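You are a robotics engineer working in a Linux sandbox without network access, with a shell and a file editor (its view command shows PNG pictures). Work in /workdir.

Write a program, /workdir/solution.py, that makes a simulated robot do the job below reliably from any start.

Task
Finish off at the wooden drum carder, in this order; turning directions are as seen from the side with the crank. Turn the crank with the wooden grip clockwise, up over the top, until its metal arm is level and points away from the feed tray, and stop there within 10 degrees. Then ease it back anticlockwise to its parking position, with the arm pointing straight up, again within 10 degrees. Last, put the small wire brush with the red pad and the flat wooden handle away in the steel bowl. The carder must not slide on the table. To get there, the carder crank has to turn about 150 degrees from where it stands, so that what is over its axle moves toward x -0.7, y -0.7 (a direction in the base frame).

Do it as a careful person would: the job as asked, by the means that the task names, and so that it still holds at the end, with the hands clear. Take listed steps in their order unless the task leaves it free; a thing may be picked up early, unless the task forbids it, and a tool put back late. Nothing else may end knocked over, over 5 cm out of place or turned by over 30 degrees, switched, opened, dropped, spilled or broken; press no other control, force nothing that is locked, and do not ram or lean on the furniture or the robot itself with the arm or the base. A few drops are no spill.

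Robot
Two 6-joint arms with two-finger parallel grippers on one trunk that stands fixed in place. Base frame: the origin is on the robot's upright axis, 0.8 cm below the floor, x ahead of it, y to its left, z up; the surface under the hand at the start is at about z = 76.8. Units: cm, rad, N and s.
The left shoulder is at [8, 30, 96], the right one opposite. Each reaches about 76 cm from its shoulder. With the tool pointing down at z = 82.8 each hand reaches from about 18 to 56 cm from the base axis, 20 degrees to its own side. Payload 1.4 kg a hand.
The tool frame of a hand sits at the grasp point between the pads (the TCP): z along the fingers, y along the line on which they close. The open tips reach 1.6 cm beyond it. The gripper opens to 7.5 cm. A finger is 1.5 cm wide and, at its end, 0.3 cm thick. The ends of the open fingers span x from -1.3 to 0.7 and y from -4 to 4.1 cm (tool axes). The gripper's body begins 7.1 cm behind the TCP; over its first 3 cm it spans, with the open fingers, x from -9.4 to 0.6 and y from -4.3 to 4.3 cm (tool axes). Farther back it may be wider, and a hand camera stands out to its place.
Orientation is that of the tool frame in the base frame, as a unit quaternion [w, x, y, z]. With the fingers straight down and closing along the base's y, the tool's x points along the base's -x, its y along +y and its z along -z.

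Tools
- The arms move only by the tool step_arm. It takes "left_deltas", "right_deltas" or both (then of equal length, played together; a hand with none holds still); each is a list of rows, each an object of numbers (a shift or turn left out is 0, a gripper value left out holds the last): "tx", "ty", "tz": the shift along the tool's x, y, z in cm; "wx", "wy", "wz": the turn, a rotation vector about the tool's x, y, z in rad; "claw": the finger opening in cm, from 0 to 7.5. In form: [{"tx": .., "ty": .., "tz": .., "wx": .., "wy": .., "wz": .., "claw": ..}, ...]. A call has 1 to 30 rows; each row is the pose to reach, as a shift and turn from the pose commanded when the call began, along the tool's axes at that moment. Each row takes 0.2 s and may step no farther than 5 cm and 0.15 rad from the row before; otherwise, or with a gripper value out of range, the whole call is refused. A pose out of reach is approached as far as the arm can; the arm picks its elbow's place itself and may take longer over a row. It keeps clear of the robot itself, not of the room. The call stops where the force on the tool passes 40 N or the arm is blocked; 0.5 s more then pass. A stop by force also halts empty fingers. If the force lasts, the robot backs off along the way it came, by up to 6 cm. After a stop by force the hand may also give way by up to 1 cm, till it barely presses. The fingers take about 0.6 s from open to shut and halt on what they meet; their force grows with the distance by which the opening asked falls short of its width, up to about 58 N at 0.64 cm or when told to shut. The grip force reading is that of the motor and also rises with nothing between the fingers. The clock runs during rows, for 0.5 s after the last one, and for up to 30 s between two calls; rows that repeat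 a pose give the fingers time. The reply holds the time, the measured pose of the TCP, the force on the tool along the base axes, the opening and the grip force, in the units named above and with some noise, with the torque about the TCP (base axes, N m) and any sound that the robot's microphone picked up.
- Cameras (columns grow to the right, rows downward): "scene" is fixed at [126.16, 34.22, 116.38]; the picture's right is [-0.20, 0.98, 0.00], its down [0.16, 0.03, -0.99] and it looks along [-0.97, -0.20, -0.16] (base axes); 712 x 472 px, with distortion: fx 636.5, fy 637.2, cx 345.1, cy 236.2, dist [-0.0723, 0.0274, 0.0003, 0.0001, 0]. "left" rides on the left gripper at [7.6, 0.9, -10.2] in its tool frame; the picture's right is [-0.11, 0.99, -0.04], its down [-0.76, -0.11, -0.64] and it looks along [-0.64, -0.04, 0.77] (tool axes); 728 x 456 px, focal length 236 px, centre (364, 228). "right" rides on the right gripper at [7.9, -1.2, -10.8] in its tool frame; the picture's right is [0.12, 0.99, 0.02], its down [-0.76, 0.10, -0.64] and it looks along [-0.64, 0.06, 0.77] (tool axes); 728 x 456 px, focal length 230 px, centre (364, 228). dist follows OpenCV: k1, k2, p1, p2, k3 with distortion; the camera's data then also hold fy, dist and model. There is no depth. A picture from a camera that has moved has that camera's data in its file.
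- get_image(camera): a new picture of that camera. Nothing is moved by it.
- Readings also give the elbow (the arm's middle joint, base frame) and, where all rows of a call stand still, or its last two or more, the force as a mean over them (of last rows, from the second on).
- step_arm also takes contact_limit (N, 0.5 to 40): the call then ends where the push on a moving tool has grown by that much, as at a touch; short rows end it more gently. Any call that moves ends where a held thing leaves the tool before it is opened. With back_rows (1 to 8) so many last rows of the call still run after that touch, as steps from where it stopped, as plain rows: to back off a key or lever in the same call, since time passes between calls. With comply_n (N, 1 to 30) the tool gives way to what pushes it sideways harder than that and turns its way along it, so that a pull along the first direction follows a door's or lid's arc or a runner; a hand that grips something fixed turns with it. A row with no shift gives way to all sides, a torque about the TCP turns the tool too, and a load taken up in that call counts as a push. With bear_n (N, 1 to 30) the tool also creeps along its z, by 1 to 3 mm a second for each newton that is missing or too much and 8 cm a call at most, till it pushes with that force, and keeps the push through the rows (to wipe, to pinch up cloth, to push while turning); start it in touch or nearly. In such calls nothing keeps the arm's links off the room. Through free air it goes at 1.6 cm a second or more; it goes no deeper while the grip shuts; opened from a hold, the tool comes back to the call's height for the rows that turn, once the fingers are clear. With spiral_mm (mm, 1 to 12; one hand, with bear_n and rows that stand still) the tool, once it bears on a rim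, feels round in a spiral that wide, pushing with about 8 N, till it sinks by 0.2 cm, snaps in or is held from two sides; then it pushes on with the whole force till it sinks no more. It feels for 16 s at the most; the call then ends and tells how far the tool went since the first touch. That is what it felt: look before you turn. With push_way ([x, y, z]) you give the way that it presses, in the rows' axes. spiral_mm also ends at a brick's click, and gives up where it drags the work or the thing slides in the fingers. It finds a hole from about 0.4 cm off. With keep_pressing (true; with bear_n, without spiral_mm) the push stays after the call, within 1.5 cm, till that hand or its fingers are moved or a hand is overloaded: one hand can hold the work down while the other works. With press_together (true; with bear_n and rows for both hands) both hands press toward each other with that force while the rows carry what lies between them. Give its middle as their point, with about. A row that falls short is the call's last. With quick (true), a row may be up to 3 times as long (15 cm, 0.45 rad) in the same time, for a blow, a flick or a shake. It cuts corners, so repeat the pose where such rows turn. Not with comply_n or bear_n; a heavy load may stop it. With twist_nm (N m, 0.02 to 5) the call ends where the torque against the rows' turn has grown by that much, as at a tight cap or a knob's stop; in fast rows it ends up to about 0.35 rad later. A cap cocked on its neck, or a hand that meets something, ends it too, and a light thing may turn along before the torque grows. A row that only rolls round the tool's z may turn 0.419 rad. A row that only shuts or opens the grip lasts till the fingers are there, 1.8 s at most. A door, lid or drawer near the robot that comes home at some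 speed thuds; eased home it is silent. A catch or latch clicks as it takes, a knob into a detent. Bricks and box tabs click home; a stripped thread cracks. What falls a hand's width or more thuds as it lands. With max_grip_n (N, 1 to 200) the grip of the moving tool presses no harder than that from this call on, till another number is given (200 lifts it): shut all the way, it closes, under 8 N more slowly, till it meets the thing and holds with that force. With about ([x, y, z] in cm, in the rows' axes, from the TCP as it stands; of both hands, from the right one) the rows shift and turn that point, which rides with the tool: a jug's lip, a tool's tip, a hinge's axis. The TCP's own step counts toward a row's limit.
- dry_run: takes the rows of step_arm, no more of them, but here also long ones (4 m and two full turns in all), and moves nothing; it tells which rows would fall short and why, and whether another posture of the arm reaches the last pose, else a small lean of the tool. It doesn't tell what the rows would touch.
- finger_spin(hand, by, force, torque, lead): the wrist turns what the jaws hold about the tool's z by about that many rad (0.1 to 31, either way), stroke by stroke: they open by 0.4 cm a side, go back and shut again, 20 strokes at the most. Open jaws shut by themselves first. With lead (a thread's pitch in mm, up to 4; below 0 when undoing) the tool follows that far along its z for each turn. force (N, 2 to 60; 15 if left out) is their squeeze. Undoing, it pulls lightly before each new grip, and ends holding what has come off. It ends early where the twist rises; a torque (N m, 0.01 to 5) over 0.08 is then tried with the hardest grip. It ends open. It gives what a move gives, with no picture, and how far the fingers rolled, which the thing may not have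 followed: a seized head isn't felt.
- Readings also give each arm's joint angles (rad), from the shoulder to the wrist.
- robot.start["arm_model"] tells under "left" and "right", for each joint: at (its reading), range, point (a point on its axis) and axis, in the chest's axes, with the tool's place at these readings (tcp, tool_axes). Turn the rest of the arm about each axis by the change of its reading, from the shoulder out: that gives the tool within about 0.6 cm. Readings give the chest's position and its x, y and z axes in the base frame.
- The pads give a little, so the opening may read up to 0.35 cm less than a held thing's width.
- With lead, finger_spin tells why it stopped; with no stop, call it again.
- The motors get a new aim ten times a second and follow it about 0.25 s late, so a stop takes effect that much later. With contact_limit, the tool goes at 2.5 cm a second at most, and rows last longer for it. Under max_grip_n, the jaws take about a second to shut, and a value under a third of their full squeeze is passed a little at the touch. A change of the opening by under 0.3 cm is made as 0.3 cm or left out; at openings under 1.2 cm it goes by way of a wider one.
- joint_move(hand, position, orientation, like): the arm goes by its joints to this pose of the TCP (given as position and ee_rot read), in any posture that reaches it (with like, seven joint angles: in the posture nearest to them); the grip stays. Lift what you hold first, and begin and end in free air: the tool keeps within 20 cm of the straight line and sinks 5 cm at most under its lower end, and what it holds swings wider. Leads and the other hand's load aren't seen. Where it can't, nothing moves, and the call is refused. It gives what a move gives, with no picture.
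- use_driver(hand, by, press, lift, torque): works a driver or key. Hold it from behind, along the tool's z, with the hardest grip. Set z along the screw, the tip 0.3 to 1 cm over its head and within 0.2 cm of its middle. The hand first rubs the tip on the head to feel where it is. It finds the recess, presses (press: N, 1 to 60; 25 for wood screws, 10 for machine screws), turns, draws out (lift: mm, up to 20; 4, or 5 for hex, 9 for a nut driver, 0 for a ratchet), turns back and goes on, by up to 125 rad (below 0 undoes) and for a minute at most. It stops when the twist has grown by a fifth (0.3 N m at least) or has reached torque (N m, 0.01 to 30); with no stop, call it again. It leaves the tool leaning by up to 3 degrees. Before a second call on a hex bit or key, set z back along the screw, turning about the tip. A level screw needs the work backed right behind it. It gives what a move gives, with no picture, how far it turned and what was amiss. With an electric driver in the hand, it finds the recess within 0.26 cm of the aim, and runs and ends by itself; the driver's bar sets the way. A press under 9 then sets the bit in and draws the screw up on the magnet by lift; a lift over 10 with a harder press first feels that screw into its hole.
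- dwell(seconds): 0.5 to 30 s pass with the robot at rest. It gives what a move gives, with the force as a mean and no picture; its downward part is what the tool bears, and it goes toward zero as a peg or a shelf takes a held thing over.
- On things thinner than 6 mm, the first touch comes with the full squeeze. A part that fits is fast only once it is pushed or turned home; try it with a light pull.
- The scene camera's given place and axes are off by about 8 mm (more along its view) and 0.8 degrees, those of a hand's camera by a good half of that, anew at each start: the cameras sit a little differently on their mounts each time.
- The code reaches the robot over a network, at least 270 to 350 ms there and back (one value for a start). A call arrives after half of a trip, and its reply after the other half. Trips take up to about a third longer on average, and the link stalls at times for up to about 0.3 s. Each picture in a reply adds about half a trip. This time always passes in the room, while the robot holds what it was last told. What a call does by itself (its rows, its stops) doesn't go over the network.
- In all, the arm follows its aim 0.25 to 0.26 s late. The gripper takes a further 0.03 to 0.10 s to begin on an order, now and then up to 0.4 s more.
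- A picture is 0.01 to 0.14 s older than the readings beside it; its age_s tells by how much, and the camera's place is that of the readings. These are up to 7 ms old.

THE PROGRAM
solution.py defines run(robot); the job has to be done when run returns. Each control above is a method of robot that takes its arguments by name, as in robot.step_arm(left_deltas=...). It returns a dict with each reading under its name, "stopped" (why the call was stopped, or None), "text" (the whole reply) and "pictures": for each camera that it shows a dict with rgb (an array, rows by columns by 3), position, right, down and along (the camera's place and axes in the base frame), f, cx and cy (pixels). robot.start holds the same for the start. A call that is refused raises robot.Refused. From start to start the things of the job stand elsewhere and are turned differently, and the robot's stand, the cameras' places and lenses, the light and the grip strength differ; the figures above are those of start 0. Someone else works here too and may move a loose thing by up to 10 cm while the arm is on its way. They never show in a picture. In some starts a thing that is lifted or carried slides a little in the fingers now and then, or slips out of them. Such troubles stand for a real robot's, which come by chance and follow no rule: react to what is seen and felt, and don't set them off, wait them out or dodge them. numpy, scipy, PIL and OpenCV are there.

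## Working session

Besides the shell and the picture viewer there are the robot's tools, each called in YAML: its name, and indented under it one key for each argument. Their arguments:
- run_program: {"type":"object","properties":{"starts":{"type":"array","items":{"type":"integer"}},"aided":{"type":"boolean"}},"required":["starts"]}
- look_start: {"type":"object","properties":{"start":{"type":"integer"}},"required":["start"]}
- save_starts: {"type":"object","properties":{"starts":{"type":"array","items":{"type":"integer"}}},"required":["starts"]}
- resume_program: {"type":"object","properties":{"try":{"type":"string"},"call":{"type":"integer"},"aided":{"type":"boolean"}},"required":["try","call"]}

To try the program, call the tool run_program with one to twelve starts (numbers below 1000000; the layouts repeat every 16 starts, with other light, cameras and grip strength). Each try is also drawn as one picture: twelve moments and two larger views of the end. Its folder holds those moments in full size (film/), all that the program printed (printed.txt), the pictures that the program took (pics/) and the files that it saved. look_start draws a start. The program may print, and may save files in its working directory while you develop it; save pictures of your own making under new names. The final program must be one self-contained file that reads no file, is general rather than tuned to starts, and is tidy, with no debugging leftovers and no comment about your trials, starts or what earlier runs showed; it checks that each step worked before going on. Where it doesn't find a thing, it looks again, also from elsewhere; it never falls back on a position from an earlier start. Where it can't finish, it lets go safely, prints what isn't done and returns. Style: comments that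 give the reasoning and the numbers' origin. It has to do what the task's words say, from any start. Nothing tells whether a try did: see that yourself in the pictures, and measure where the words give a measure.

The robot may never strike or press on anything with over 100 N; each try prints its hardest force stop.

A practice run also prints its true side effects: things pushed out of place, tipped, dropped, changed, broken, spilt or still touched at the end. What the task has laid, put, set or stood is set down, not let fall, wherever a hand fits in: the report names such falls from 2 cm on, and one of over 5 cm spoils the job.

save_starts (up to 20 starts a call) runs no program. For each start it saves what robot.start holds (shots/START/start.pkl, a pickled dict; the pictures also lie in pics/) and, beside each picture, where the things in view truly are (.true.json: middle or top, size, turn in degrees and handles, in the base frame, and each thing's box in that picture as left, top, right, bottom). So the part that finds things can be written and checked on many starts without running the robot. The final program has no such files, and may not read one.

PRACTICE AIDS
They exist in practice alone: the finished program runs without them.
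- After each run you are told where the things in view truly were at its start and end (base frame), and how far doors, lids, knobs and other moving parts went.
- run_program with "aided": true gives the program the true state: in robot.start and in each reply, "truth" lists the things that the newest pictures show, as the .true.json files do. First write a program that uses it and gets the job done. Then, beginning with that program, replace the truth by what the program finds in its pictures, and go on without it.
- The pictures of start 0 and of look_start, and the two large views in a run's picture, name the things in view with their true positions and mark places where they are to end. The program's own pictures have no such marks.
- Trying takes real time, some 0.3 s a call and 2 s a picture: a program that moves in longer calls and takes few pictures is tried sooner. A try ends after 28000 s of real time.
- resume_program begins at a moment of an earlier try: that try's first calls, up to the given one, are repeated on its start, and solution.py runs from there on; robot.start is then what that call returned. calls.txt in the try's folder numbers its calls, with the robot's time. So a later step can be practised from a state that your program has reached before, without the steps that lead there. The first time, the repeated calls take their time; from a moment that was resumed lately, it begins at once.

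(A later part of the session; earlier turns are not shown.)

```bash
cd /workdir && cat src/c_arm.py src/d_room.py
```

```text
# ---------------------------------------------------------------- the arms

WIDE_OPEN = 7.5


class Arm:
    """One arm. Poses are meant as true ones: of the joints' readings plus their measured offsets.

    Moves are planned by the joints, so that every row on the way is within reach.
    """

    def __init__(self, robot, side):
        self.robot, self.side = robot, side
        model = robot.start["arm_model"][side]
        self.real = [k for k, axis in enumerate(model["axis"]) if any(axis)]
        self.home, self.points, self.axes, limits = (np.array(model[key], float)[self.real]
                                                     for key in ("at", "point", "axis", "range"))
        self.low, self.high = limits.T
        # The elbow is straight at about 0.25; keep it bent, and always the same way.
        self.low[2] = 0.4
        self.chest = pose(robot.start["chest position"], turn_of(np.transpose(robot.start["chest axes"])))
        self.home_tool = pose(model["tcp"], turn_of(np.transpose(model["tool_axes"])))
        self.offsets, self.camera_skew = np.zeros(6), np.eye(4)
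        self.note(robot.start)
        self.command = self.joints
        self.mount = inv(self.read_tool) @ camera_pose(robot.start["pictures"][side])

    def note(self, reply):
        self.joints = np.array(reply[f"{self.side}_joint angles"])[self.real]
        turn = Rotation.from_quat(np.roll(reply[f"{self.side}_ee_rot"], -1)).as_rotvec()
        self.read_tool = pose(reply[f"{self.side}_position"], turn)
        self.opening = reply[f"{self.side}_grip_width"]

    @property
    def tool(self):
        return self.forward(self.joints)

    def holds(self, width):
        """Whether the fingers stand at this width, given the pads' give and the spread of sizes."""
        return abs(self.opening - width) < 0.8

    def chain(self, angles):
        """The tool's pose, and a point on each joint's axis with that axis, at these angles."""
        frame, points, axes = self.chest, [], []
        for k, (point, axis) in enumerate(zip(self.points, self.axes)):
            frame = frame @ pose(point, (angles[..., k, None] - self.home[k]) * axis) @ pose(-point)
            points.append(carry(frame, [point])[..., 0, :])
            axes.append(frame[..., :3, :3] @ axis)
        return frame @ self.home_tool, np.stack(points, -2), np.stack(axes, -2)

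    def forward(self, joints):
        return self.chain(joints + self.offsets)[0]

    def solve(self, goals, lever=20):
        """Joint readings for each pose, and whether they reach it.

        A turn is weighed as the shift of a lever: as a rule the 20 cm from the wrist to the fingers.
        """
        goals = np.reshape(goals, (-1, 4, 4))
        joints = np.tile(self.home, (len(goals), 1))
        # Newton steps of at most 0.4, damped the more the greater the miss, so they settle out of reach too.
        for _ in range(30):
            tool, points, axes = self.chain(joints + self.offsets)
            miss = np.c_[goals[:, :3, 3] - tool[:, :3, 3], lever * turn_of(goals @ inv(tool))][..., None]
            slope = np.concatenate([np.cross(axes, tool[:, None, :3, 3] - points), lever * axes], -1)
            damping = (0.3 + 3 * np.linalg.norm(miss, axis=1, keepdims=True)) * np.eye(6)
            for _ in range(2):
                step = np.linalg.solve(slope @ np.swapaxes(slope, 1, 2) + damping, slope @ miss)[..., 0]
                # A joint that is pulled against its end drops out, so that the others make up for it.
                slope[np.where(step > 0, joints >= self.high, joints <= self.low)] = 0
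            step *= 0.4 / np.maximum(np.abs(step).max(1, keepdims=True), 0.4)
            joints = np.clip(joints + step, self.low, self.high)
        return joints, np.linalg.norm(miss, axis=(1, 2)) < 0.2

    def spare(self, joints):
        """The least travel left to any joint. The elbow's counts half: near straight it adds no reach."""
        return np.min(np.minimum(joints - self.low, self.high - joints) * (1, 1, 0.5, 1, 1, 1), -1)

    def reach(self, goal):
        """Joint readings for one pose; at the edge of the arm's reach the tool may lean by 10 degrees."""
        joints, reached = self.solve(goal)
        if not reached[0]:
            joints, _ = self.solve(goal, lever=8)
        miss = inv(goal) @ self.forward(joints[0])
        if np.linalg.norm(miss[:3, 3]) > 1.5 or np.linalg.norm(turn_of(miss)) > 10 * DEG:
            raise Trouble(f"the {self.side} hand does not reach {goal[:3, 3].round()}")
        return joints[0]

    def raised(self, tools, height):
        """Tool poses lifted, and tipped as the shoulder alone would tip them: that costs no reach."""
        places = tools[..., :3, 3]
        out = (places - carry(self.chest, self.points[:1])[0]) * (1, 1, 0)
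        # Within 45 cm of the shoulder there is reach to spare, so the tipping fades there.
        tip = np.cross(out, UP) * height / np.maximum(np.sum(out ** 2, -1, keepdims=True), 45 ** 2)
        return pose(places + height * UP, tip) @ pose(-places) @ tools

    def play(self, path, claw=None):
        """Command these joint readings, one to a row and 30 rows to a call."""
        path = np.clip(path, self.low, self.high)
        for first in range(0, len(path), 30):
            part = path[first:first + 30]
            steps = inv(self.chain(self.command)[0]) @ self.chain(part)[0]
            rows = [dict(zip(("tx", "ty", "tz", "wx", "wy", "wz"), row))
                    for row in np.c_[steps[:, :3, 3], turn_of(steps)].tolist()]
            if claw is not None:
                rows = [{**row, "claw": float(claw)} for row in rows]
            reply = self.robot.step_arm(**{f"{self.side}_deltas": rows})
            self.note(reply)
            # A call that stops or falls short leaves the robot's own command where the arm is.
            self.command = self.joints if reply["stopped"] or "out of reach" in reply["text"] else part[-1]
            if reply["stopped"]:
                raise Trouble(f"the {self.side} arm was stopped ({reply['stopped']})")

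    def glide(self, joints, pace=3.0):
        """Go straight to these joint readings, by at most pace cm and 0.1 rad of the tool a row."""
        tools = self.chain(np.linspace(self.command, joints, 11))[0]
        steps = inv(tools[:-1]) @ tools[1:]
        count = len(steps) * max(np.linalg.norm(steps[:, :3, 3], axis=1).max() / pace,
                                 np.linalg.norm(turn_of(steps), axis=1).max() / min(0.1, pace / 20))
        self.play(np.linspace(self.command, joints, int(count) + 2)[1:])

    def move(self, goal, pace=3.0):
        self.glide(self.reach(goal), pace)

    def settle(self, goal):
        """Friction leaves the joints short of their command, so add what they lack, to within 3 mm."""
        joints = self.reach(goal)
        for _ in range(4):
            if apart(self.tool, goal) < 0.3:
                break
            self.glide(self.command + np.clip(0.9 * (joints - self.joints), -0.04, 0.04))

    def touch_down(self, goal, above, below=3.5):
        """Sink from so far above goal to so far below, till the hand or its load is borne; whether it is."""
        lag, levels = self.command - self.joints, []
        for height in np.arange(above, -below, -0.4):
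            self.glide(self.reach(pose(height * UP) @ goal) + lag, 0.6)
            levels.append(self.tool[2, 3])
            # Friction may stall the hand for a step or two. Three steps without headway are a push of
            # some 6 N on these soft joints, which only a touch withstands.
            if len(levels) > 3 and levels[-4] - levels[-1] < 0.35:
                return True
        return False

    def grip(self, opening):
        """Set the fingers; the rows that stand still outlast the gripper's longest delay."""
        self.play([self.command] * 5, opening)

    def look(self):
        picture = self.robot.get_image(camera=self.side)["pictures"][self.side]
        view = View(picture, self.tool @ inv(self.read_tool) @ camera_pose(picture) @ self.camera_skew)
        for body in gripper_bodies(self.opening):
            view.hide(carry(self.tool, body))
        return view


# ---------------------------------------------------------------- keeping clear

# Balls (x, y, z, radius) that fill the brush: four in its head and a row along its handle.
BRUSH_BALLS = np.vstack([grid((5, 9.4), (-1.3, 1.3), [1.35], [1.35]), grid(range(-10, 4, 2), [0], [0.6], [1.2])])


def box_distance(points, low, high):
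    beyond = np.maximum(np.subtract(low, points), points - high)
    return np.linalg.norm(np.maximum(beyond, 0), axis=-1) + np.minimum(beyond.max(-1), 0)


def bowl_distance(points, bowl):
    local = points - bowl[:3, 3]
    section = np.stack([np.linalg.norm(local[..., :2], axis=-1), local[..., 2]], -1)
    offsets, sides = section[..., None, :] - BOWL_WALL[:-1], np.diff(BOWL_WALL, axis=0)
    share = np.clip(np.sum(offsets * sides, -1) / np.sum(sides ** 2, -1), 0, 1)
    return np.linalg.norm(offsets - share[..., None] * sides, axis=-1).min(-1)


class Bench:
    """Moves the arm among what stands about: table, carder, robot and, once it is found, the bowl."""

    def __init__(self, arm, carder):
        self.arm, self.carder, self.bowl = arm, carder, None
        # The tool's pose in the brush's frame while the brush is carried.
        self.grasp = None

    def gaps(self, joints, opening, grasp=None):
        """For each set of joint readings, how far each ball of the arm and its load is from all else."""
        half = opening / 2
        # Balls that fill gripper_bodies(), the wrist's motors behind them and the camera on its strut.
        finger = np.vstack([(-0.3, half + 0.2, 0.8, 0.8), grid((-3.5, -0.5), [half + 0.6], [-2.4], [1.2]),
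                            grid((-8, -0.8), [half + 1], [-6.8], [1.6]), grid([-8.2], [3.2], (-7.8, -10), [1.6])])
        wrist = [(-4.4, 0, -10, 4.3), (-4.4, 0, -15, 4), (-9.5, 0, -16.6, 4.5)]
        camera = [(3, 0.5, -12.5, 2), (*self.arm.mount[:3, 3], 2.5)]
        balls = np.vstack([finger, finger * (1, -1, 1, 1), wrist, camera])
        if grasp is not None:
            balls = np.vstack([balls, np.c_[carry(inv(grasp), BRUSH_BALLS[:, :3]), BRUSH_BALLS[:, 3]]])
        tools, points, _ = self.arm.chain(joints + self.arm.offsets)
        forearm = np.linspace(points[:, 3], points[:, 2], 5, axis=1)
        centres, radii = np.concatenate([carry(tools, balls[:, :3]), forearm], 1), np.r_[balls[:, 3], [4.5] * 5]
        local = carry(inv(self.carder), centres)
        distances = [np.where(radii < 1, np.inf, local[..., 2]),  # the table, which fingertips may touch
                     box_distance(local, (-15, -27, 0), (43, 0.5, 17)),  # the carder's frame
                     box_distance(local, (-11, -25, 0), (11, -2, 25)),  # its drum
                     box_distance(local, (-1.5, 0, 20.5), (1.5, 12, 23.5)),  # its grip, parked
                     box_distance(centres, (-10, -44, 78), (19, 44, 86))]  # the beam under the shoulders
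        if self.bowl is not None:
            distances.append(bowl_distance(centres, self.bowl))
        return np.min(distances, 0) - radii

    def strain(self, tools, opening, rise=0):
        """A cost for being at each tool pose and rise above it; infinite where that is unsafe."""
        arm, cost = self.arm, np.zeros(len(tools))
        for height in {0, rise}:
            fit = np.isfinite(cost)
            if fit.any():
                joints, reached = arm.solve(arm.raised(tools[fit], height))
                gap, spare = self.gaps(joints, opening).min(1), arm.spare(joints)
                # Places are known to about 1 cm: 2.5 cm of room and 0.25 rad of travel are ample.
                tight = np.maximum(2.5 - gap, 0) ** 2 + (10 * np.maximum(0.25 - spare, 0)) ** 2
                cost[fit] += np.where(reached & (gap > 0.8) & (spare > 0.04), tight, np.inf)
        return cost

    def travel(self, goal, pace=3.0):
        """Go to goal straight, or by a bend of a hand's width where that leaves more room."""
        arm = self.arm
        start, end = arm.command, arm.reach(goal)
        anchors = arm.forward(np.linspace(start, end, 3))[:, None]
        bends, reached = arm.solve(pose(grid((-6, 0, 6), (-6, 0, 6), (1, 8))) @ anchors)
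        vias = np.vstack([(start + end) / 2, bends[reached]])
        paths = np.concatenate([np.linspace(start, vias, 20, axis=1), np.linspace(vias, end, 20, axis=1)], 1)
        gaps = self.gaps(paths.reshape(-1, 6), arm.opening, self.grasp).reshape(len(vias), 40, -1)
        # Each part is to keep 3 cm away, or at least as far as it is at the way's ends.
        lack = np.max(np.minimum(3, np.minimum(gaps[:, :1], gaps[:, -1:])) - gaps, (1, 2)).clip(0)
        lengths = np.linalg.norm(np.diff(paths, axis=1), axis=2).sum(1)
        best = np.argmin(lack ** 2 + 2 * lengths)
        if lack[best] > 2.5:
            raise Trouble(f"there is no clear way to {goal[:3, 3].round()}")
        if best:
            arm.glide(vias[best], pace)
        arm.glide(end, pace)

    def look_at(self, spot):
        """A view with this spot in the free part of the picture, from as steep as the arm allows."""
        ways = grid((0, -25, 25, -50, 50), (85, 75, 65, 55, 45)) * DEG
        heading = yaw_of(self.carder) - 90 * DEG
        # From 25 cm the whole bowl fits between the fingertips and the picture's edge.
        tools = np.array([pointing(spot, heading + swing, dip) for swing, dip in ways]) @ pose((2, 0, -25))
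        costs = self.strain(tools, WIDE_OPEN) + np.abs(ways[:, 0]) - 4 * ways[:, 1]
        if not np.isfinite(costs.min()):
            raise Trouble(f"there is no place to see {spot.round()} from")
        self.travel(tools[costs.argmin()])
        return self.arm.look()
```

```bash
cd /workdir && cat src/e_crank.py src/f_brush.py src/g_run.py
```

```text
# ---------------------------------------------------------------- the carder and its crank

# The crank's angle counts from upright toward the feed tray, which is anticlockwise as seen from
# the crank's side. Going down from the tray's side to LEVEL is thus clockwise, over the top.
LEVEL = -90 * DEG
PARKED = 0.0
# The task allows 10 degrees; 4 of them are kept for the error of the angle as it is seen.
ANGLE_TOLERANCE = 6 * DEG
# 15 degrees a second: slow enough that the drum stops with the hand.
TURN_PER_ROW = 3 * DEG
# The wooden grip is thickest this far out from the side board, and is held there.
GRIP_OUT = 8.3
GRIP_WIDTH = 2.7
# From the robot's data; it only centres the first search.
ROUGH_TABLE_HEIGHT = 76.8


def facing(carder, place, dip, swing=0.0):
    """A tool pose at a place in the carder's frame, with the fingers toward its side board."""
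    return carder @ pointing(place, swing - 90 * DEG, dip)


def outward(angle):
    """The direction of the crank's arm in the carder's frame."""
    return np.stack([np.sin(angle), 0 * angle, np.cos(angle)], -1)


def first_sight(arm):
    """Look for the carder from high over the table's near edge, anywhere ahead within reach."""
    for place, yaw, dip in (((34, 14, 108), -38, 45), ((36, 4, 106), -45, 42), ((36, 24, 108), -15, 42)):
        arm.move(pointing(place, yaw * DEG, dip * DEG))
        view = arm.look()
        # The crank's top is to go toward (-0.7, -0.7), so the tray lies toward about 45 degrees.
        guesses = [pose((62, y, ROUGH_TABLE_HEIGHT), 45 * DEG * UP) for y in (-28, -2)]
        carder, share = best_fit(view.find(CARDER, guess, 20, 30 * DEG, 4, 4 * DEG) for guess in guesses)
        if share > FOUND:
            return view, carder
    raise Trouble("the carder is not to be seen")


def calibrate(arm, sightings):
    """Fit the arm's errors so that all sightings show one level carder, and return its pose.

    A sighting is the joints' readings and the carder's pose in the camera's frame.
    """
    marks = CARDER.points[::8]
    joints, relatives = map(np.array, zip(*sightings))
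    seen = unit(carry(relatives, marks))
    first = levelled(arm.forward(joints[-1]) @ arm.mount @ relatives[-1])
    # The readings' error of 2 to 6 degrees is laid mostly on the light wrist joints; the last
    # three figures are for the camera on its bracket. A mark's bearing is good to 1 degree.
    usual = np.array([0.6, 0.8, 1.2, 4, 1.5, 2, 0.5, 0.5, 0.5]) * DEG

    def misfit(values):
        cameras = arm.chain(joints + values[:6])[0] @ arm.mount @ pose(turn=values[6:9])
        carder = first @ pose(values[9:12], values[12] * UP)
        return np.r_[np.ravel(unit(carry(inv(cameras) @ carder, marks)) - seen) / DEG, values[:9] / usual]

    values = least_squares(misfit, np.zeros(13)).x
    arm.offsets, arm.camera_skew = values[:6], pose(turn=values[6:9])
    return first @ pose(values[9:12], values[12] * UP)


def find_carder(arm):
    """The carder's pose, from three sightings in unlike postures that also calibrate the arm."""
    view, carder = first_sight(arm)
    sightings = [(arm.joints, inv(view.camera) @ carder)]
    carder = calibrate(arm, sightings)
    # All these places are a good 10 cm beyond the grip's end and well above the bowl.
    for place, dip, swing in (((-6, 26, 30), 45, 15), ((10, 25, 27), 30, -10),
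                              ((2, 30, 30), 38, 5), ((-2, 24, 27), 32, 10)):
        arm.move(facing(carder, place, dip * DEG, swing * DEG))
        view = arm.look()
        seen, share = view.find(CARDER, carder, 4, 5 * DEG, 2, 3 * DEG)
        if share > FOUND:
            sightings.append((arm.joints, inv(view.camera) @ seen))
            carder = calibrate(arm, sightings)
        if len(sightings) == 3:
            return carder
    raise Trouble("the carder is not where it first seemed to be")


class Crank:
    """The crank as last seen or felt. Its grip spins freely, so the hand keeps one attitude."""

    def __init__(self, arm, carder):
        self.arm, self.carder = arm, carder
        self.angle = None
        self.at_grip = False

    def see(self):
        """Take the carder's pose and the crank's angle from a new picture; whether it shows them."""
        view = self.arm.look()
        seen, share = view.find(CARDER, self.carder, 3, 4 * DEG, 1, 1.5 * DEG)
        turns = seen @ AXLE @ pose(turn=np.outer(np.arange(0, 360, 0.5) * DEG, UP))
        scores = view.match(CRANK, turns, 2)
        # Wood grain and straps can match the hub or one edge, a third of the crank's outline.
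        if share < FOUND or scores.max() < 0.33:
            return False
        # The arm's own edges give the finer angle, as they do not depend on where the axle is taken to be.
        rough = turns[scores.argmax()]
        self.angle = yaw_of(inv(seen @ AXLE) @ view.snap(CRANK_ARM, rough, rough, 0.3, 1 * DEG)[0])
        # Levelling about the middle of the grip's circle keeps that where the camera has it.
        middle = np.array([0, GRIP_OUT, AXLE_HEIGHT])
        self.carder = levelled(seen @ pose(middle)) @ pose(-middle)
        return True

    def find(self):
        """As see, for a free hand: it also tries from above and from either side of the axle."""
        if self.see():
            return
        for place, swing in (((0, 24, 28), 0), ((8, 24, 26), -10), ((-6, 24, 26), 15)):
            self.arm.move(facing(self.carder, place, 30 * DEG, swing * DEG))
            if self.see():
                return
        raise Trouble("the crank is not to be seen")

    def hold_pose(self, angle, dip):
        """Where the tool holds the grip: 0.5 cm toward the camera, as the pads widen the other way."""
        place = (0, GRIP_OUT, AXLE_HEIGHT) + CRANK_RADIUS * outward(angle)
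        return facing(self.carder, place, dip) @ pose((0.5, 0, 0))

    def take(self):
        arm = self.arm
        self.find()
        # The steeper the hand, the higher its camera passes over the table; the wrist limits that.
        for dip in np.arange(30, 9, -4) * DEG:
            joints, _ = arm.solve([self.hold_pose(angle, dip) for angle in (self.angle, PARKED, LEVEL / 2, LEVEL)])
            if arm.spare(joints).min() > 0.25:
                break
        arm.move(self.hold_pose(self.angle, dip) @ pose((0, 0, -9)))
        if not self.see():
            raise Trouble("the crank does not show in front of the hand")
        hold = self.hold_pose(self.angle, dip)
        self.at_grip = True
        arm.move(hold @ pose((0, 0, -6)), 1.5)
        arm.move(hold, 1)
        arm.settle(hold)
        arm.grip(0)
        if not arm.holds(GRIP_WIDTH):
            raise Trouble("the fingers missed the crank's grip")
        self.see()

    def release(self):
        """Open and draw back till the fingertips are well off the grip's end."""
        if self.at_grip:
            self.arm.glide(self.arm.joints, 0.5)
            self.arm.grip(WIDE_OPEN)
            self.arm.move(self.arm.tool @ pose((0, 0, -9)), 1.5)
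            self.at_grip = False

    @staticmethod
    def circle(track, expected):
        """Centre and radius through the hand's places, given their errors and those of what is expected."""
        def misfit(values):
            off = np.linalg.norm((track - values[:3])[:, ::2], axis=1) - values[3]
            return np.r_[off / 0.15, (values[:3] - expected) / 0.3, (values[3] - CRANK_RADIUS) / 0.15]

        values = least_squares(misfit, np.r_[expected, CRANK_RADIUS]).x
        return values[:3], values[3]

    def turn_to(self, goal):
        """Lead the held grip round its circle, pushing only along it so that the carder stays put."""
        arm, way = self.arm, np.sign(goal - self.angle)
        hand = inv(self.carder) @ arm.tool
        track = [hand[:3, 3]]
        expected = track[0] - CRANK_RADIUS * outward(self.angle)
        centre, radius, lead = expected, CRANK_RADIUS, 0.5
        for _ in range(50):
            left = way * (goal - self.angle)
            if left < 1.5 * DEG:
                break
            # A stroke takes a third of what is left, so even one that runs on does not overshoot.
            sweep = min(20 * DEG, left / 3)
            angles = self.angle + way * np.linspace(0, sweep, int(sweep / TURN_PER_ROW) + 3)[1:]
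            places = centre + radius * outward(angles) + lead * outward(angles + way * 90 * DEG)
            arm.play(arm.solve(self.carder @ pose(places, turn_of(hand)))[0])
            if not arm.holds(GRIP_WIDTH):
                raise Trouble("the crank's grip slipped from the fingers")
            track.append((inv(self.carder) @ arm.tool)[:3, 3])
            centre, radius = self.circle(np.array(track), expected)
            self.angle = np.arctan2(*(track[-1] - centre)[::2])
            # The soft arm only pushes as its command leads, by some 3 N a cm; 25 N would be forcing it.
            # The lead follows the stroke's shortfall, and is shed more readily than it is built up.
            shortfall = radius * way * (angles[-1] - self.angle)
            lead += shortfall - 0.2 * abs(shortfall)
            if lead > 8:
                raise Trouble("the crank does not give")
        # Take the push off and stand, so that this is a real stop.
        arm.glide(arm.joints, 0.5)
        arm.note(arm.robot.dwell(seconds=1.5))

    def set_to(self, goal, keep_hold):
        """Turn to goal and see that the crank stands there, with the hand off it unless keep_hold."""
        if not self.at_grip:
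            self.take()
        way = np.sign(goal - self.angle)
        self.turn_to(goal)
        # Play in the wrist leaves the crank a little behind what the joints read.
        if self.see() and way * (goal - self.angle) > 2 * DEG:
            self.turn_to(goal)
        if not (keep_hold and self.see()):
            self.release()
            self.find()
        if abs(self.angle - goal) > ANGLE_TOLERANCE:
            raise Trouble(f"the crank stands {abs(self.angle - goal) / DEG:.0f} degrees off")


# ---------------------------------------------------------------- the brush and the bowl

# 1.5 cm to spare on either side of the handle, and still narrow enough to work beside the bowl.
HALF_OPEN = 5.5
# The brush is longer than the bowl is wide: it rests with its head's end at the far edge of the flat
# bottom and its handle on the rim, and BOWL_WALL gives the slope between those two.
RESTING = pose((4.8, 0, 0.9), (0, 30 * DEG, 0)) @ pose((-BRUSH_LENGTH / 2, 0, 0))
# Carried this far above that, it clears the rim even if it swings head down in the fingers.
CARRY_RISE = 14.5
# Someone may move a thing by 10 cm; two sightings of one place differ by less than 2.5 cm.
SAME_PLACE = 2.5
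STRAY = 10 + SAME_PLACE


class Lie:
    """A way for the brush to lie: its outline, its pose in a level frame, and how sure its tilt is."""

    def __init__(self, outline, brush, tilt_sd):
        self.outline, self.brush, self.tilt_sd = outline.moved(brush), brush, tilt_sd

    def find(self, view, guess, spread, yaw_spread=np.pi):
        spot, share = view.find(self.outline, guess, spread, yaw_spread, 0.6, self.tilt_sd)
        return levelled(spot), share


def sloped(degrees):
    """The brush's pose with its head down by so much and its lower end on the table."""
    return pose((0, 0, BRUSH_LENGTH / 2 * abs(np.sin(degrees * DEG))), (0, degrees * DEG, 0))


# The brush lies on its back or, head up, on its 1.5 cm wires. Fallen from the fingers, it may also
# lean with its handle on the bowl's rim; the rim's height makes that 26 degrees or more.
LYING = [Lie(BRUSH, sloped(0), 2 * DEG), Lie(BRUSH_BACK, sloped(-6), 2 * DEG)]
LEANING = [Lie(BRUSH, sloped(degrees), 5 * DEG) for degrees in (32, 45, 58)]
IN_BOWL = Lie(BRUSH, RESTING, 8 * DEG)


def grasps():
    """Ways to hold the handle by its edges, as tool poses in the brush's frame, each with a cost.

    They lie just behind the head, near the centre of weight. A canted hand gets one finger less far
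    down the handle's edge. Over the handle the camera tips away from the bowl's rim, so that is best.
    """
    seats = ((0, -2.5), (0, -4), (np.pi, -0.5), (np.pi, -2.5))
    for (yaw, along), lean, cant in itertools.product(seats, (-16, -8, 0, 10, 20, 35), range(-24, 25, 6)):
        tips = pose((along, 0, 0.1), (cant * DEG, 0, 0)) @ pointing((0, 0, 0), yaw, (90 - lean) * DEG)
        # The middle of the fingers' ends lies at (-0.3, 0, 1.6) in the tool's frame.
        yield tips @ pose((0.3, 0, -1.6)), (cant / 8) ** 2 + (lean / 30) ** 2 + 3 * bool(yaw)


def resting_places(bowl):
    """Poses of the brush in the bowl, each with a cost for the cant it must roll out of when let go."""
    for yaw, cant in grid(range(0, 360, 15), range(-30, 31, 10)) * DEG:
        on_edge = pose((0, 0, 2 * abs(np.sin(cant))), (cant, 0, 0))
        yield pose(bowl[:3, 3], yaw * UP) @ RESTING @ on_edge, (cant / (15 * DEG)) ** 2


def find_bowl(view, guess, spread):
    """As View.find, for the bowl in either look. It is round, so its pose is left unturned."""
    bowl, share = best_fit(view.find(look, guess, spread, 0, 0.6, 1.5 * DEG) for look in (LIT_BOWL, SHADED_BOWL))
    return pose(bowl[:3, 3]), share


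def verdict(shift, share):
    """What a fit this far from a thing's last place tells: it is "there", "moved" or "hidden"."""
    if shift < SAME_PLACE:
        return "there" if share > CONFIRMED else "hidden"
    return "moved" if share > FOUND else "hidden"


class Tidying:
    """Puts the brush in the bowl. Either may be moved meanwhile, and the brush may slip."""

    def __init__(self, arm, carder):
        self.arm, self.bench = arm, Bench(arm, carder)
        # How the brush was last seen to lie, and in which level frame.
        self.lie = self.spot = None
        # How it is to lie in the bowl's frame.
        self.rest = None

    @property
    def brush(self):
        return self.spot @ self.lie.brush

    def search(self, centre):
        """Find the bowl and the brush about this point of the table; whether it lies in the bowl."""
        bench = self.bench
        view = bench.look_at(centre + RIM_HEIGHT / 2 * UP)
        area = pose(centre, turn_of(bench.carder))
        bowl, share = find_bowl(view, area, 26)
        if share > FOUND:
            bench.bowl = bowl
        elif bench.bowl is None:
            raise Trouble("the bowl is not to be seen")
        fits = [(*IN_BOWL.find(view, bench.bowl, 3), IN_BOWL)]
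        for lie in LYING + LEANING:
            if best_fit(fits)[1] < PLAIN:
                fits.append((*lie.find(view, area, 24), lie))
        self.spot, share, self.lie = best_fit(fits)
        if share < FOUND:
            raise Trouble("the brush is not to be seen")
        # Only from within can the pad's middle come this near the bowl's axis.
        pad = inv(bench.bowl) @ self.brush @ pose((7, 0, 0))
        return np.linalg.norm(pad[:2, 3]) < 6

    def survey(self, likely=None):
        """As search: first at a likely place, then all over the table on the crank's side."""
        centres = list(carry(self.bench.carder, [(4, 26, 0), (18, 26, 0), (-10, 26, 0), (4, 14, 0), (4, 36, 0)]))
        if likely is not None:
            centres.insert(0, likely[:3, 3])
        for centre in centres[:-1]:
            with suppress(Trouble):
                return self.search(centre)
        return self.search(centres[-1])

    def plan_placing(self, grasp):
        """The cost and pose of the best resting place for this grasp; less turning is better."""
        places, costs = map(np.array, zip(*resting_places(self.bench.bowl)))
        costs += 0.4 * np.abs(turn_of(places @ inv(self.brush))[:, 2])
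        costs += self.bench.strain(places @ grasp, HANDLE_WIDTH + 1, CARRY_RISE)
        return costs.min(), places[costs.argmin()]

    def plan_picking(self):
        """The grasp that is best for taking the brush and for laying it down together."""
        holds, costs = map(np.array, zip(*grasps()))
        costs += self.bench.strain(self.brush @ holds, HALF_OPEN, 8)
        least, best = np.inf, None
        for k in np.argsort(costs):
            if costs[k] >= least:
                break
            total = costs[k] + self.plan_placing(holds[k])[0]
            if total < least:
                least, best = total, holds[k]
        if best is None:
            raise Trouble("the hand has no room to take the brush and lay it in the bowl")
        return best

    def see_brush(self):
        """Look at the brush from close by, and return the verdict."""
        view = self.arm.look()
        near, anywhere = self.lie.find(view, self.spot, 2, 5 * DEG), self.lie.find(view, self.spot, STRAY)
        # With the pad in the hand's shadow the handle also fits end for end, so the old place has a lead.
        spot, share = anywhere if anywhere[1] > near[1] + 0.15 else near
        ends = carry(np.array([self.spot, spot]), [(BRUSH_LENGTH / 2, 0, 0), (-BRUSH_LENGTH / 2, 0, 0)])
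        sighting = verdict(np.linalg.norm((ends[1] - ends[0])[:, :2], axis=1).max(), share)
        if sighting != "hidden":
            self.spot = spot
        return sighting

    def hover(self):
        """Bring the open fingers just over the handle, anew if it moves, and return the grasp."""
        for _ in range(5):
            grasp = self.plan_picking()
            self.bench.travel(self.arm.raised(self.brush @ grasp, 10))
            sighting = self.see_brush()
            if sighting == "hidden":
                raise Trouble("the brush is no longer under the hand")
            if sighting == "there":
                self.bench.travel(pose(4.3 * UP) @ self.brush @ grasp, 1.5)
                if self.see_brush() != "moved":
                    self.arm.settle(pose(4.3 * UP) @ self.brush @ grasp)
                    return grasp
        raise Trouble("the brush does not stay in its place")

    def pick(self):
        arm = self.arm
        arm.grip(HALF_OPEN)
        grasp = self.hover()
        # The handle is only 1.2 cm thick, less than the camera can be trusted for: reach well past it,
        # or down to the table where it lies on that.
        if self.lie in LEANING:
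            arm.touch_down(self.brush @ grasp, 2.8, 1.5)
        elif not arm.touch_down(self.brush @ grasp, 2.8):
            raise Trouble("the fingers did not meet the table")
        if self.see_brush() == "moved":
            raise Trouble("the brush has been moved from between the fingers")
        # Shutting in two goes lets the hand, still pressing lightly, sink as deep as it can.
        arm.grip(HANDLE_WIDTH + 0.8)
        arm.grip(0)
        if not arm.holds(HANDLE_WIDTH):
            raise Trouble("the fingers missed the brush's handle")
        # The pads centre the handle and square it, so only the place along it can differ from the plan.
        self.bench.grasp = pose(((inv(self.brush) @ arm.tool - grasp)[0, 3], 0, 0)) @ grasp
        self.bring(arm.raised(arm.tool, 4))

    def bring(self, goal):
        """Carry the brush to this tool pose, gently, as only the fingertips hold it."""
        self.bench.travel(goal, 1.2)
        if not self.arm.holds(HANDLE_WIDTH):
            raise Trouble("the brush slipped from the fingers")

    def aloft(self, tool):
        """This tool pose, raised to the height at which the brush is carried."""
        return self.arm.raised(tool, self.bench.bowl[2, 3] + RIM_HEIGHT + CARRY_RISE - tool[2, 3])

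    def look_past_brush(self):
        view = self.arm.look()
        handle = grid((-BRUSH_LENGTH / 2, 3), (-HANDLE_WIDTH / 2, HANDLE_WIDTH / 2), [0.6])
        view.hide(carry(self.arm.tool @ inv(self.bench.grasp), handle))
        return view

    def aim(self):
        """Choose how the brush is to lie in the bowl."""
        cost, place = self.plan_placing(self.bench.grasp)
        if not np.isfinite(cost):
            raise Trouble("the hand has no room to lay the brush in the bowl")
        self.rest = inv(self.bench.bowl) @ place

    def over_bowl(self, height):
        return self.arm.raised(self.bench.bowl @ self.rest @ self.bench.grasp, height)

    def see_bowl(self):
        """Look at the bowl past the held brush, and return the verdict."""
        bowl, share = find_bowl(self.look_past_brush(), self.bench.bowl, STRAY)
        sighting = verdict(apart(bowl, self.bench.bowl), share)
        if sighting != "hidden":
            self.bench.bowl = bowl
        return sighting

    def sight_bowl(self):
        """As see_bowl, from a place near the way where the rim shows beside the fingers and the brush."""
        arm, bench = self.arm, self.bench
        view, over = self.look_past_brush(), self.over_bowl(CARRY_RISE)
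        tools = pose(grid(range(-21, 22, 3), range(-21, 22, 3), [0])) @ over
        rims = carry(arm.tool @ inv(tools) @ bench.bowl, SHADED_BOWL.points)
        # Another tenth of the rim in view is worth a detour of 3 cm.
        worth = view.sample(view.free, view.project(rims)).mean((1, 2))
        worth -= (apart(tools, arm.tool) + apart(tools, over)) / 30
        joints, reached = arm.solve(tools)
        usable = reached & (arm.spare(joints) > 0.04) & (bench.gaps(joints, arm.opening, bench.grasp).min(1) > 2)
        for _ in range(4):
            if not usable.any():
                break
            vantage = tools[usable][worth[usable].argmax()]
            self.bring(vantage)
            sighting = self.see_bowl()
            if sighting != "hidden":
                return sighting
            usable &= apart(tools, vantage) > 7
        raise Trouble("the bowl is not to be seen from above")

    def descend(self):
        """Lower the brush into the bowl's mouth, unless the bowl moves; returns the last sighting."""
        for height in (CARRY_RISE, RIM_HEIGHT + 1, 5):
            self.bring(self.over_bowl(height))
            sighting = self.see_bowl()
            if sighting == "moved":
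                break
        return sighting

    def place(self):
        arm, sighting = self.arm, None
        for _ in range(4):
            self.aim()
            self.bring(self.aloft(arm.tool))
            # Found unmoved after it did not show from right above, the bowl is only hard to see there.
            only_dim = self.sight_bowl() == "there" and sighting == "hidden"
            self.aim()
            sighting = self.descend()
            if sighting == "there" or (sighting == "hidden" and only_dim):
                if not arm.touch_down(self.over_bowl(0), 3.4):
                    raise Trouble("the brush did not meet the bowl")
                return self.let_go()
        raise Trouble("the bowl does not stay in its place")

    def let_go(self):
        """Open just enough to free the handle, which leaves room in the bowl, and rise clear."""
        self.bench.grasp = None
        self.arm.grip(min(self.arm.opening + 2, WIDE_OPEN))
        self.arm.move(self.aloft(self.arm.tool), 2)
        self.arm.grip(WIDE_OPEN)

    def back_off(self):
        """Free the hand. A held brush is set down where it came from or, failing that, where it is."""
        arm, grasp = self.arm, self.bench.grasp
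        if grasp is not None and arm.holds(HANDLE_WIDTH):
            source = self.brush @ grasp
            with suppress(Trouble):
                for goal in (self.aloft(arm.tool), self.aloft(source), arm.raised(source, 4)):
                    self.bring(goal)
            height = arm.tool[2, 3] - source[2, 3]
            with suppress(Trouble):
                if arm.holds(HANDLE_WIDTH):
                    arm.touch_down(pose(-height * UP) @ arm.tool, height)
        if not arm.holds(WIDE_OPEN):
            self.let_go()

    def put_away(self):
        if not self.survey():
            self.pick()
            self.place()
            if not self.survey(self.bench.bowl):
                raise Trouble("the brush lies beside the bowl")


# ---------------------------------------------------------------- the job

def persist(robot, step, back_off, attempts):
    """Do a step; where it goes wrong, back off and begin it afresh from what is then to be seen."""
    reason = None
    for _ in range(attempts):
        try:
            if reason:
                back_off()
            return step()
        except (Trouble, robot.Refused) as trouble:
            reason = str(trouble)
            print(f"Backing off: {reason}.")
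    back_off()
    raise Trouble(reason)


def run(robot):
    to_do = ["turning the crank level", "parking the crank", "putting the brush in the bowl"]
    left, right = Arm(robot, "left"), Arm(robot, "right")
    try:
        # Both hands start low over the table. The right one goes up, back and out to its own side,
        # clear of the crank and of the left arm.
        right.move(pose((-10, 0, 9)) @ right.tool)
        right.move(pointing((26, -46, 102), -40 * DEG, 80 * DEG))
        left.move(pose((-4, 0, 10)) @ left.tool)
        carder = find_carder(left)
        crank, tidying = Crank(left, carder), Tidying(left, carder)
        persist(robot, lambda: crank.set_to(LEVEL, keep_hold=True), crank.release, 3)
        print(f"Done: {to_do.pop(0)}.")
        persist(robot, lambda: crank.set_to(PARKED, keep_hold=False), crank.release, 3)
        print(f"Done: {to_do.pop(0)}.")
        persist(robot, tidying.put_away, tidying.back_off, 12)
        print(f"Done: {to_do.pop(0)}.")
    except (Trouble, robot.Refused) as trouble:
        print(f"Not done: {'; '.join(to_do)} ({trouble}).")
```

```bash
cd /workdir && cat src_014/*.py > solution.py && python3 -c "import ast;ast.parse(open('solution.py').read())" && wc -l solution.py && diff -r src src_014; cat harness.py lean.py su.py p.sh
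```

```text
1090 solution.py
diff -r src/b_vision.py src_014/b_vision.py
108,110c108
< # Right where the thing is expected a chance match is unlikely, so there less will do; with three
< # quarters no other explanation need be tried.
< PLAIN = 0.75
---
> # Right where the thing is expected a chance match is unlikely, so there less will do.
diff -r src/c_arm.py src_014/c_arm.py
133,134c133,134
<     def touch_down(self, goal, above, below=3.5):
<         """Sink from so far above goal to so far below, till the hand or its load is borne; whether it is."""
---
>     def touch_down(self, goal, above):
>         """Sink from so far above goal till something bears the hand or its load; whether it does."""
136c136
<         for height in np.arange(above, -below, -0.4):
---
>         for height in np.arange(above, -3.5, -0.4):
diff -r src/f_brush.py src_014/f_brush.py
9a10,11
> # Lying on its 1.5 cm wires, the board slopes down to the handle's end.
> ON_WIRES = pose((0, 0, 1.15), (0, -6 * DEG, 0))
15,37d16
< class Lie:
<     """A way for the brush to lie: its outline, its pose in a level frame, and how sure its tilt is."""
< 
<     def __init__(self, outline, brush, tilt_sd):
<         self.outline, self.brush, self.tilt_sd = outline.moved(brush), brush, tilt_sd
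< 
<     def find(self, view, guess, spread, yaw_spread=np.pi):
<         spot, share = view.find(self.outline, guess, spread, yaw_spread, 0.6, self.tilt_sd)
<         return levelled(spot), share
< 
< 
< def sloped(degrees):
<     """The brush's pose with its head down by so much and its lower end on the table."""
<     return pose((0, 0, BRUSH_LENGTH / 2 * abs(np.sin(degrees * DEG))), (0, degrees * DEG, 0))
< 
< 
< # The brush lies on its back or, head up, on its 1.5 cm wires. Fallen from the fingers, it may also
< # lean with its handle on the bowl's rim; the rim's height makes that 26 degrees or more.
< LYING = [Lie(BRUSH, sloped(0), 2 * DEG), Lie(BRUSH_BACK, sloped(-6), 2 * DEG)]
< LEANING = [Lie(BRUSH, sloped(degrees), 5 * DEG) for degrees in (32, 45, 58)]
< IN_BOWL = Lie(BRUSH, RESTING, 8 * DEG)
< 
< 
76,77c55,56
<         # How the brush was last seen to lie, and in which level frame.
<         self.lie = self.spot = None
---
>         # How the brush was last seen: its outline, how it lies in a level frame, and that frame.
>         self.outline = self.lie = self.spot = None
83c62
<         return self.spot @ self.lie.brush
---
>         return self.spot @ self.lie
95,104c74,82
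<         fits = [(*IN_BOWL.find(view, bench.bowl, 3), IN_BOWL)]
<         for lie in LYING + LEANING:
<             if best_fit(fits)[1] < PLAIN:
<                 fits.append((*lie.find(view, area, 24), lie))
<         self.spot, share, self.lie = best_fit(fits)
<         if share < FOUND:
<             raise Trouble("the brush is not to be seen")
<         # Only from within can the pad's middle come this near the bowl's axis.
<         pad = inv(bench.bowl) @ self.brush @ pose((7, 0, 0))
<         return np.linalg.norm(pad[:2, 3]) < 6
---
>         for outline, lie in ((BRUSH, np.eye(4)), (BRUSH_BACK, ON_WIRES)):
>             _, share_inside = view.find(outline.moved(RESTING), bench.bowl, 3, np.pi, 1, 8 * DEG)
>             spot, share = view.find(outline.moved(lie), area, 24, np.pi, 0.6, 1.5 * DEG)
>             if share_inside > max(share, FOUND):
>                 return True
>             if share > FOUND:
>                 self.outline, self.lie, self.spot = outline, lie, levelled(spot)
>                 return False
>         raise Trouble("the brush is not to be seen")
140,141c118,120
<         view = self.arm.look()
<         near, anywhere = self.lie.find(view, self.spot, 2, 5 * DEG), self.lie.find(view, self.spot, STRAY)
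---
>         view, outline = self.arm.look(), self.outline.moved(self.lie)
>         near = view.find(outline, self.spot, 2, 5 * DEG, 0.5, 2 * DEG)
>         anywhere = view.find(outline, self.spot, STRAY, np.pi, 0.5, 2 * DEG)
147c126
<             self.spot = spot
---
>             self.spot = levelled(spot)
169,173c148,149
<         # The handle is only 1.2 cm thick, less than the camera can be trusted for: reach well past it,
<         # or down to the table where it lies on that.
<         if self.lie in LEANING:
<             arm.touch_down(self.brush @ grasp, 2.8, 1.5)
<         elif not arm.touch_down(self.brush @ grasp, 2.8):
---
>         # The handle is only 1.2 cm thick, less than the camera can be trusted for: feel for the table.
>         if not arm.touch_down(self.brush @ grasp, 2.8):


import pickle,traceback,time
np.set_printoptions(suppress=True,precision=2,linewidth=220)
TRUTH={};LOG=[];VIEWS=[];NOW=[0,0,None]
def true_carder(T):
    c=T['carder crank'];yaw=np.arctan2(c['axis'][1],c['axis'][0])
    return pose(c['pivot'],(yaw+np.pi/2)*UP)@pose((0,-1.7,-13.5))
def fmt(x): return f"{x[:3,3].round(1)}{Rotation.from_matrix(x[:3,:3]).as_euler('ZYX',degrees=True).round(0)}"
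def tru(n):
    t=TRUTH.get(n);return f"TRUE {t['centre']} {t.get('yaw')} {t.get('tilt')}" if t else ''
BR,BO='wire flick brush','steel mixing bowl'
_find=View.find
def find(v,o,g,*a):
    f,q=_find(v,o,g,*a);n=len(o.points)
    tag='carder' if o is CARDER else 'bowl' if o in(LIT_BOWL,SHADED_BOWL) else 'brush' if n==len(BRUSH.points) else 'back'
    who=[x.name for x in traceback.extract_stack() if x.name not in('<genexpr>','best_fit','find_bowl','find')][-1]
    VIEWS.append((f'{tag} {who}',len(LOG)-1,v.camera,np.packbits(v.free>0),(f,q,g,a,o.__dict__),dict(TRUTH)))
    c=f
    if tag in('brush','back'):
        ref=(BRUSH if tag=='brush' else BRUSH_BACK).points
        R=Rotation.align_vectors(o.points-o.points.mean(0),ref-ref.mean(0))[0]
        c=f@pose(o.points.mean(0),R.as_rotvec())@pose(-ref.mean(0))@pose((0,0,1.35))
    if tag=='bowl': c=f@pose((0,0,4.7))
    if tag=='carder' and TRUTH: c=inv(true_carder(TRUTH))@f
    vis=v.sample(v.free,v.project(carry(f,o.points))[None]).mean()
    print(f'c{NOW[1]} #{len(VIEWS)-1} {tag} {who} s{a[0]} q={q:.2f} vis={vis:.2f}',fmt(c),tru(BO) if tag=='bowl' else tru(BR) if tag!='carder' else '')
    return f,q
View.find=find
def after(cls,name,say):
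    old=getattr(cls,name)
    def new(s,*a,**k):
        r=old(s,*a,**k);print(f'c{NOW[1]}',name,say(s,r,*a));return r
    setattr(cls,name,new)
def ca(): return round(-40-TRUTH['carder crank']['now'],1) if TRUTH else ''
_match=View.match
def match(v,o,f,s):
    r=_match(v,o,f,s)
    if o is CRANK:
        k=r.argmax();NOW[2]=f'{r[k]:.2f}/{np.roll(r,-k)[30:-30].max():.2f} '
    return r
View.match=match
after(Crank,'see',lambda s,r:f'{r} {NOW[2]}at {(s.angle or 0)/DEG:.1f} TRUE {ca()}')
after(Crank,'turn_to',lambda s,r,g:f'{s.angle/DEG:.1f} TRUE {ca()} open {s.arm.opening} offs {s.arm.offsets/DEG}')
after(Arm,'touch_down',lambda s,r,g,a:f'{r} {s.tool[:3,3]-g[:3,3]} {tru(BR)} {tru(BO)}')
after(Arm,'grip',lambda s,r,o:f'{o} -> {s.opening} {tru(BR)}')
after(Tidying,'plan_picking',lambda s,r:fmt(r))
after(Tidying,'aim',lambda s,r:fmt(s.rest)+' grasp '+fmt(s.bench.grasp))
after(Tidying,'bring',lambda s,r,g:f"PIV {TRUTH[BR]['tilt']-np.arccos((s.arm.tool@inv(s.bench.grasp))[2,2])/DEG if TRUTH else 0:.0f}")
after(Tidying,'see_bowl',lambda s,r:f"{r} PIV {TRUTH[BR]['tilt']-np.arccos((s.arm.tool@inv(s.bench.grasp))[2,2])/DEG if TRUTH else 0:.0f}")
class Rec:
    def __init__(s,r):
        s.r=r;s.start=r.start;s.Refused=r.Refused;s.calls=[];s.take(r.start);NOW[1]=0
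    def take(s,r):
        t=r.get('truth');NOW[0]=r.get('time_s',NOW[0]);NOW[1]+=1
        if t:
            for x in (t['things'] if isinstance(t,dict) else t):
                o=TRUTH.get(x['name'])
                if o and 'centre' in x and 'crank' not in x['name'] and 'fleece' not in x['name'] and np.linalg.norm(np.subtract(o['centre'],x['centre']))>.6 and (x['name']!=BR or r.get('left_grip_width',2)>3): print(f'c{NOW[1]} MOVED',x['name'],o['centre'],x['centre'])
                TRUTH[x['name']]=x
        s.calls.append({k:r.get(k) for k in('time_s','left_position','left_ft_force','left_grip_width','left_joint angles')})
        if r.get('pictures'): LOG.append(r['pictures'])
        if r.get('stopped'): print(f'c{NOW[1]} STOPPED',r['stopped'],tru(BR))
        for l in r['text'].split('\n'):
            if any(k in l for k in('reach','sound','heard','clear')): print(f'c{NOW[1]} TEXT',l[:200])
        return r
    def __getattr__(s,n): return lambda **k:s.take(getattr(s.r,n)(**k))
_run=run
def run(robot):
    rec=Rec(robot)
    try: _run(rec)
    except Exception: print(traceback.format_exc())
    print('END',NOW[:2],tru(BR),tru(BO))
    pickle.dump((LOG,VIEWS),open('log.pkl','wb'));pickle.dump(rec.calls,open('calls.pkl','wb'))
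    print('\n'*3000)

# dev only: set the brush down leaning on the bowl's rim once, to test taking it from there
_place=Tidying.place;ONCE=[]
def place(s):
    if ONCE: return _place(s)
    ONCE.append(1);arm,b=s.arm,s.bench
    s.bring(s.aloft(arm.tool))
    rng=np.random.default_rng(int(abs(arm.offsets[3])*1e6));th=rng.uniform(30,48)
    d=s.brush[:3,3]-b.bowl[:3,3];yaw=np.arctan2(d[1],d[0])
    r=9.4/np.tan(th*DEG)-10.75*np.cos(th*DEG)
    g=b.bowl@pose(turn=yaw*UP)@pose((9.8,0,0),rng.uniform(-.4,.4)*UP)@pose((r,0,0))@sloped(th)@b.grasp
    arm.move(arm.raised(g,14),1.5);arm.move(arm.raised(g,5),1.5);arm.touch_down(g,3.4);s.let_go()
    print('LEANED',th,tru(BR));raise Trouble('test')
Tidying.place=place
import sys,glob,re
for d in sorted(glob.glob(f'runs/{sys.argv[1]}_*'),key=lambda d:int(d.split('start')[-1])):
    L=[re.sub(r'  +',' ',l.strip()) for l in open(d+'/printed.txt') if l.strip()]
    Q={}
    for l in L:
        m=re.match(r'c(\d+) #\d+ (\w+) (\w+) s([\d.]+) q=([\d.]+)',l)
        if m: k=Q.setdefault(m[2]+' '+m[3],{});k[m[1]]=max(k.get(m[1],0),float(m[5]))
    print(d[5:],' | '.join(k+' '+' '.join(f'{q*100:.0f}' for q in v.values()) for k,v in Q.items()).replace('carder ','').replace('brush see_','').replace('bowl see_',''))
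    print('   crank',' '.join(f'{m[2]}({float(m[3])-float(m[4]):+.1f})' if m[4] else f'{m[2]}@{m[3]}' for l in L if (m:=re.search(r'see (\w+) (\S+) at (\S+) TRUE ?(\S*)',l))).replace('0.','.'),'piv',' '.join(l.split()[-1] for l in L if 'bring PIV' in l),'touch',' '.join(m[1][0]+m[2].split()[-1] for l in L if (m:=re.search(r'touch_down (\w+) \[(.*?)\]',l))),[l for l in L if 'offs' in l][0].split('offs')[-1] if any('offs' in l for l in L) else '')
    for l in L:
        if re.search(r'MOVED|STOPPED|TEXT|Backing|Not done|Error|line \d',l) and 'arm was stopped' not in l: print('     ',l.replace('the commanded pose is now the measured one','').replace('wire flick ','').replace('steel mixing ','')[:150])
# p.sh run [from-pattern]
grep . runs/$1/printed.txt | sed -E 's/  +/ /g; s/\[ /[/g; s/\.( |\])/\1/g; s/, /,/g' | cut -c1-170
```

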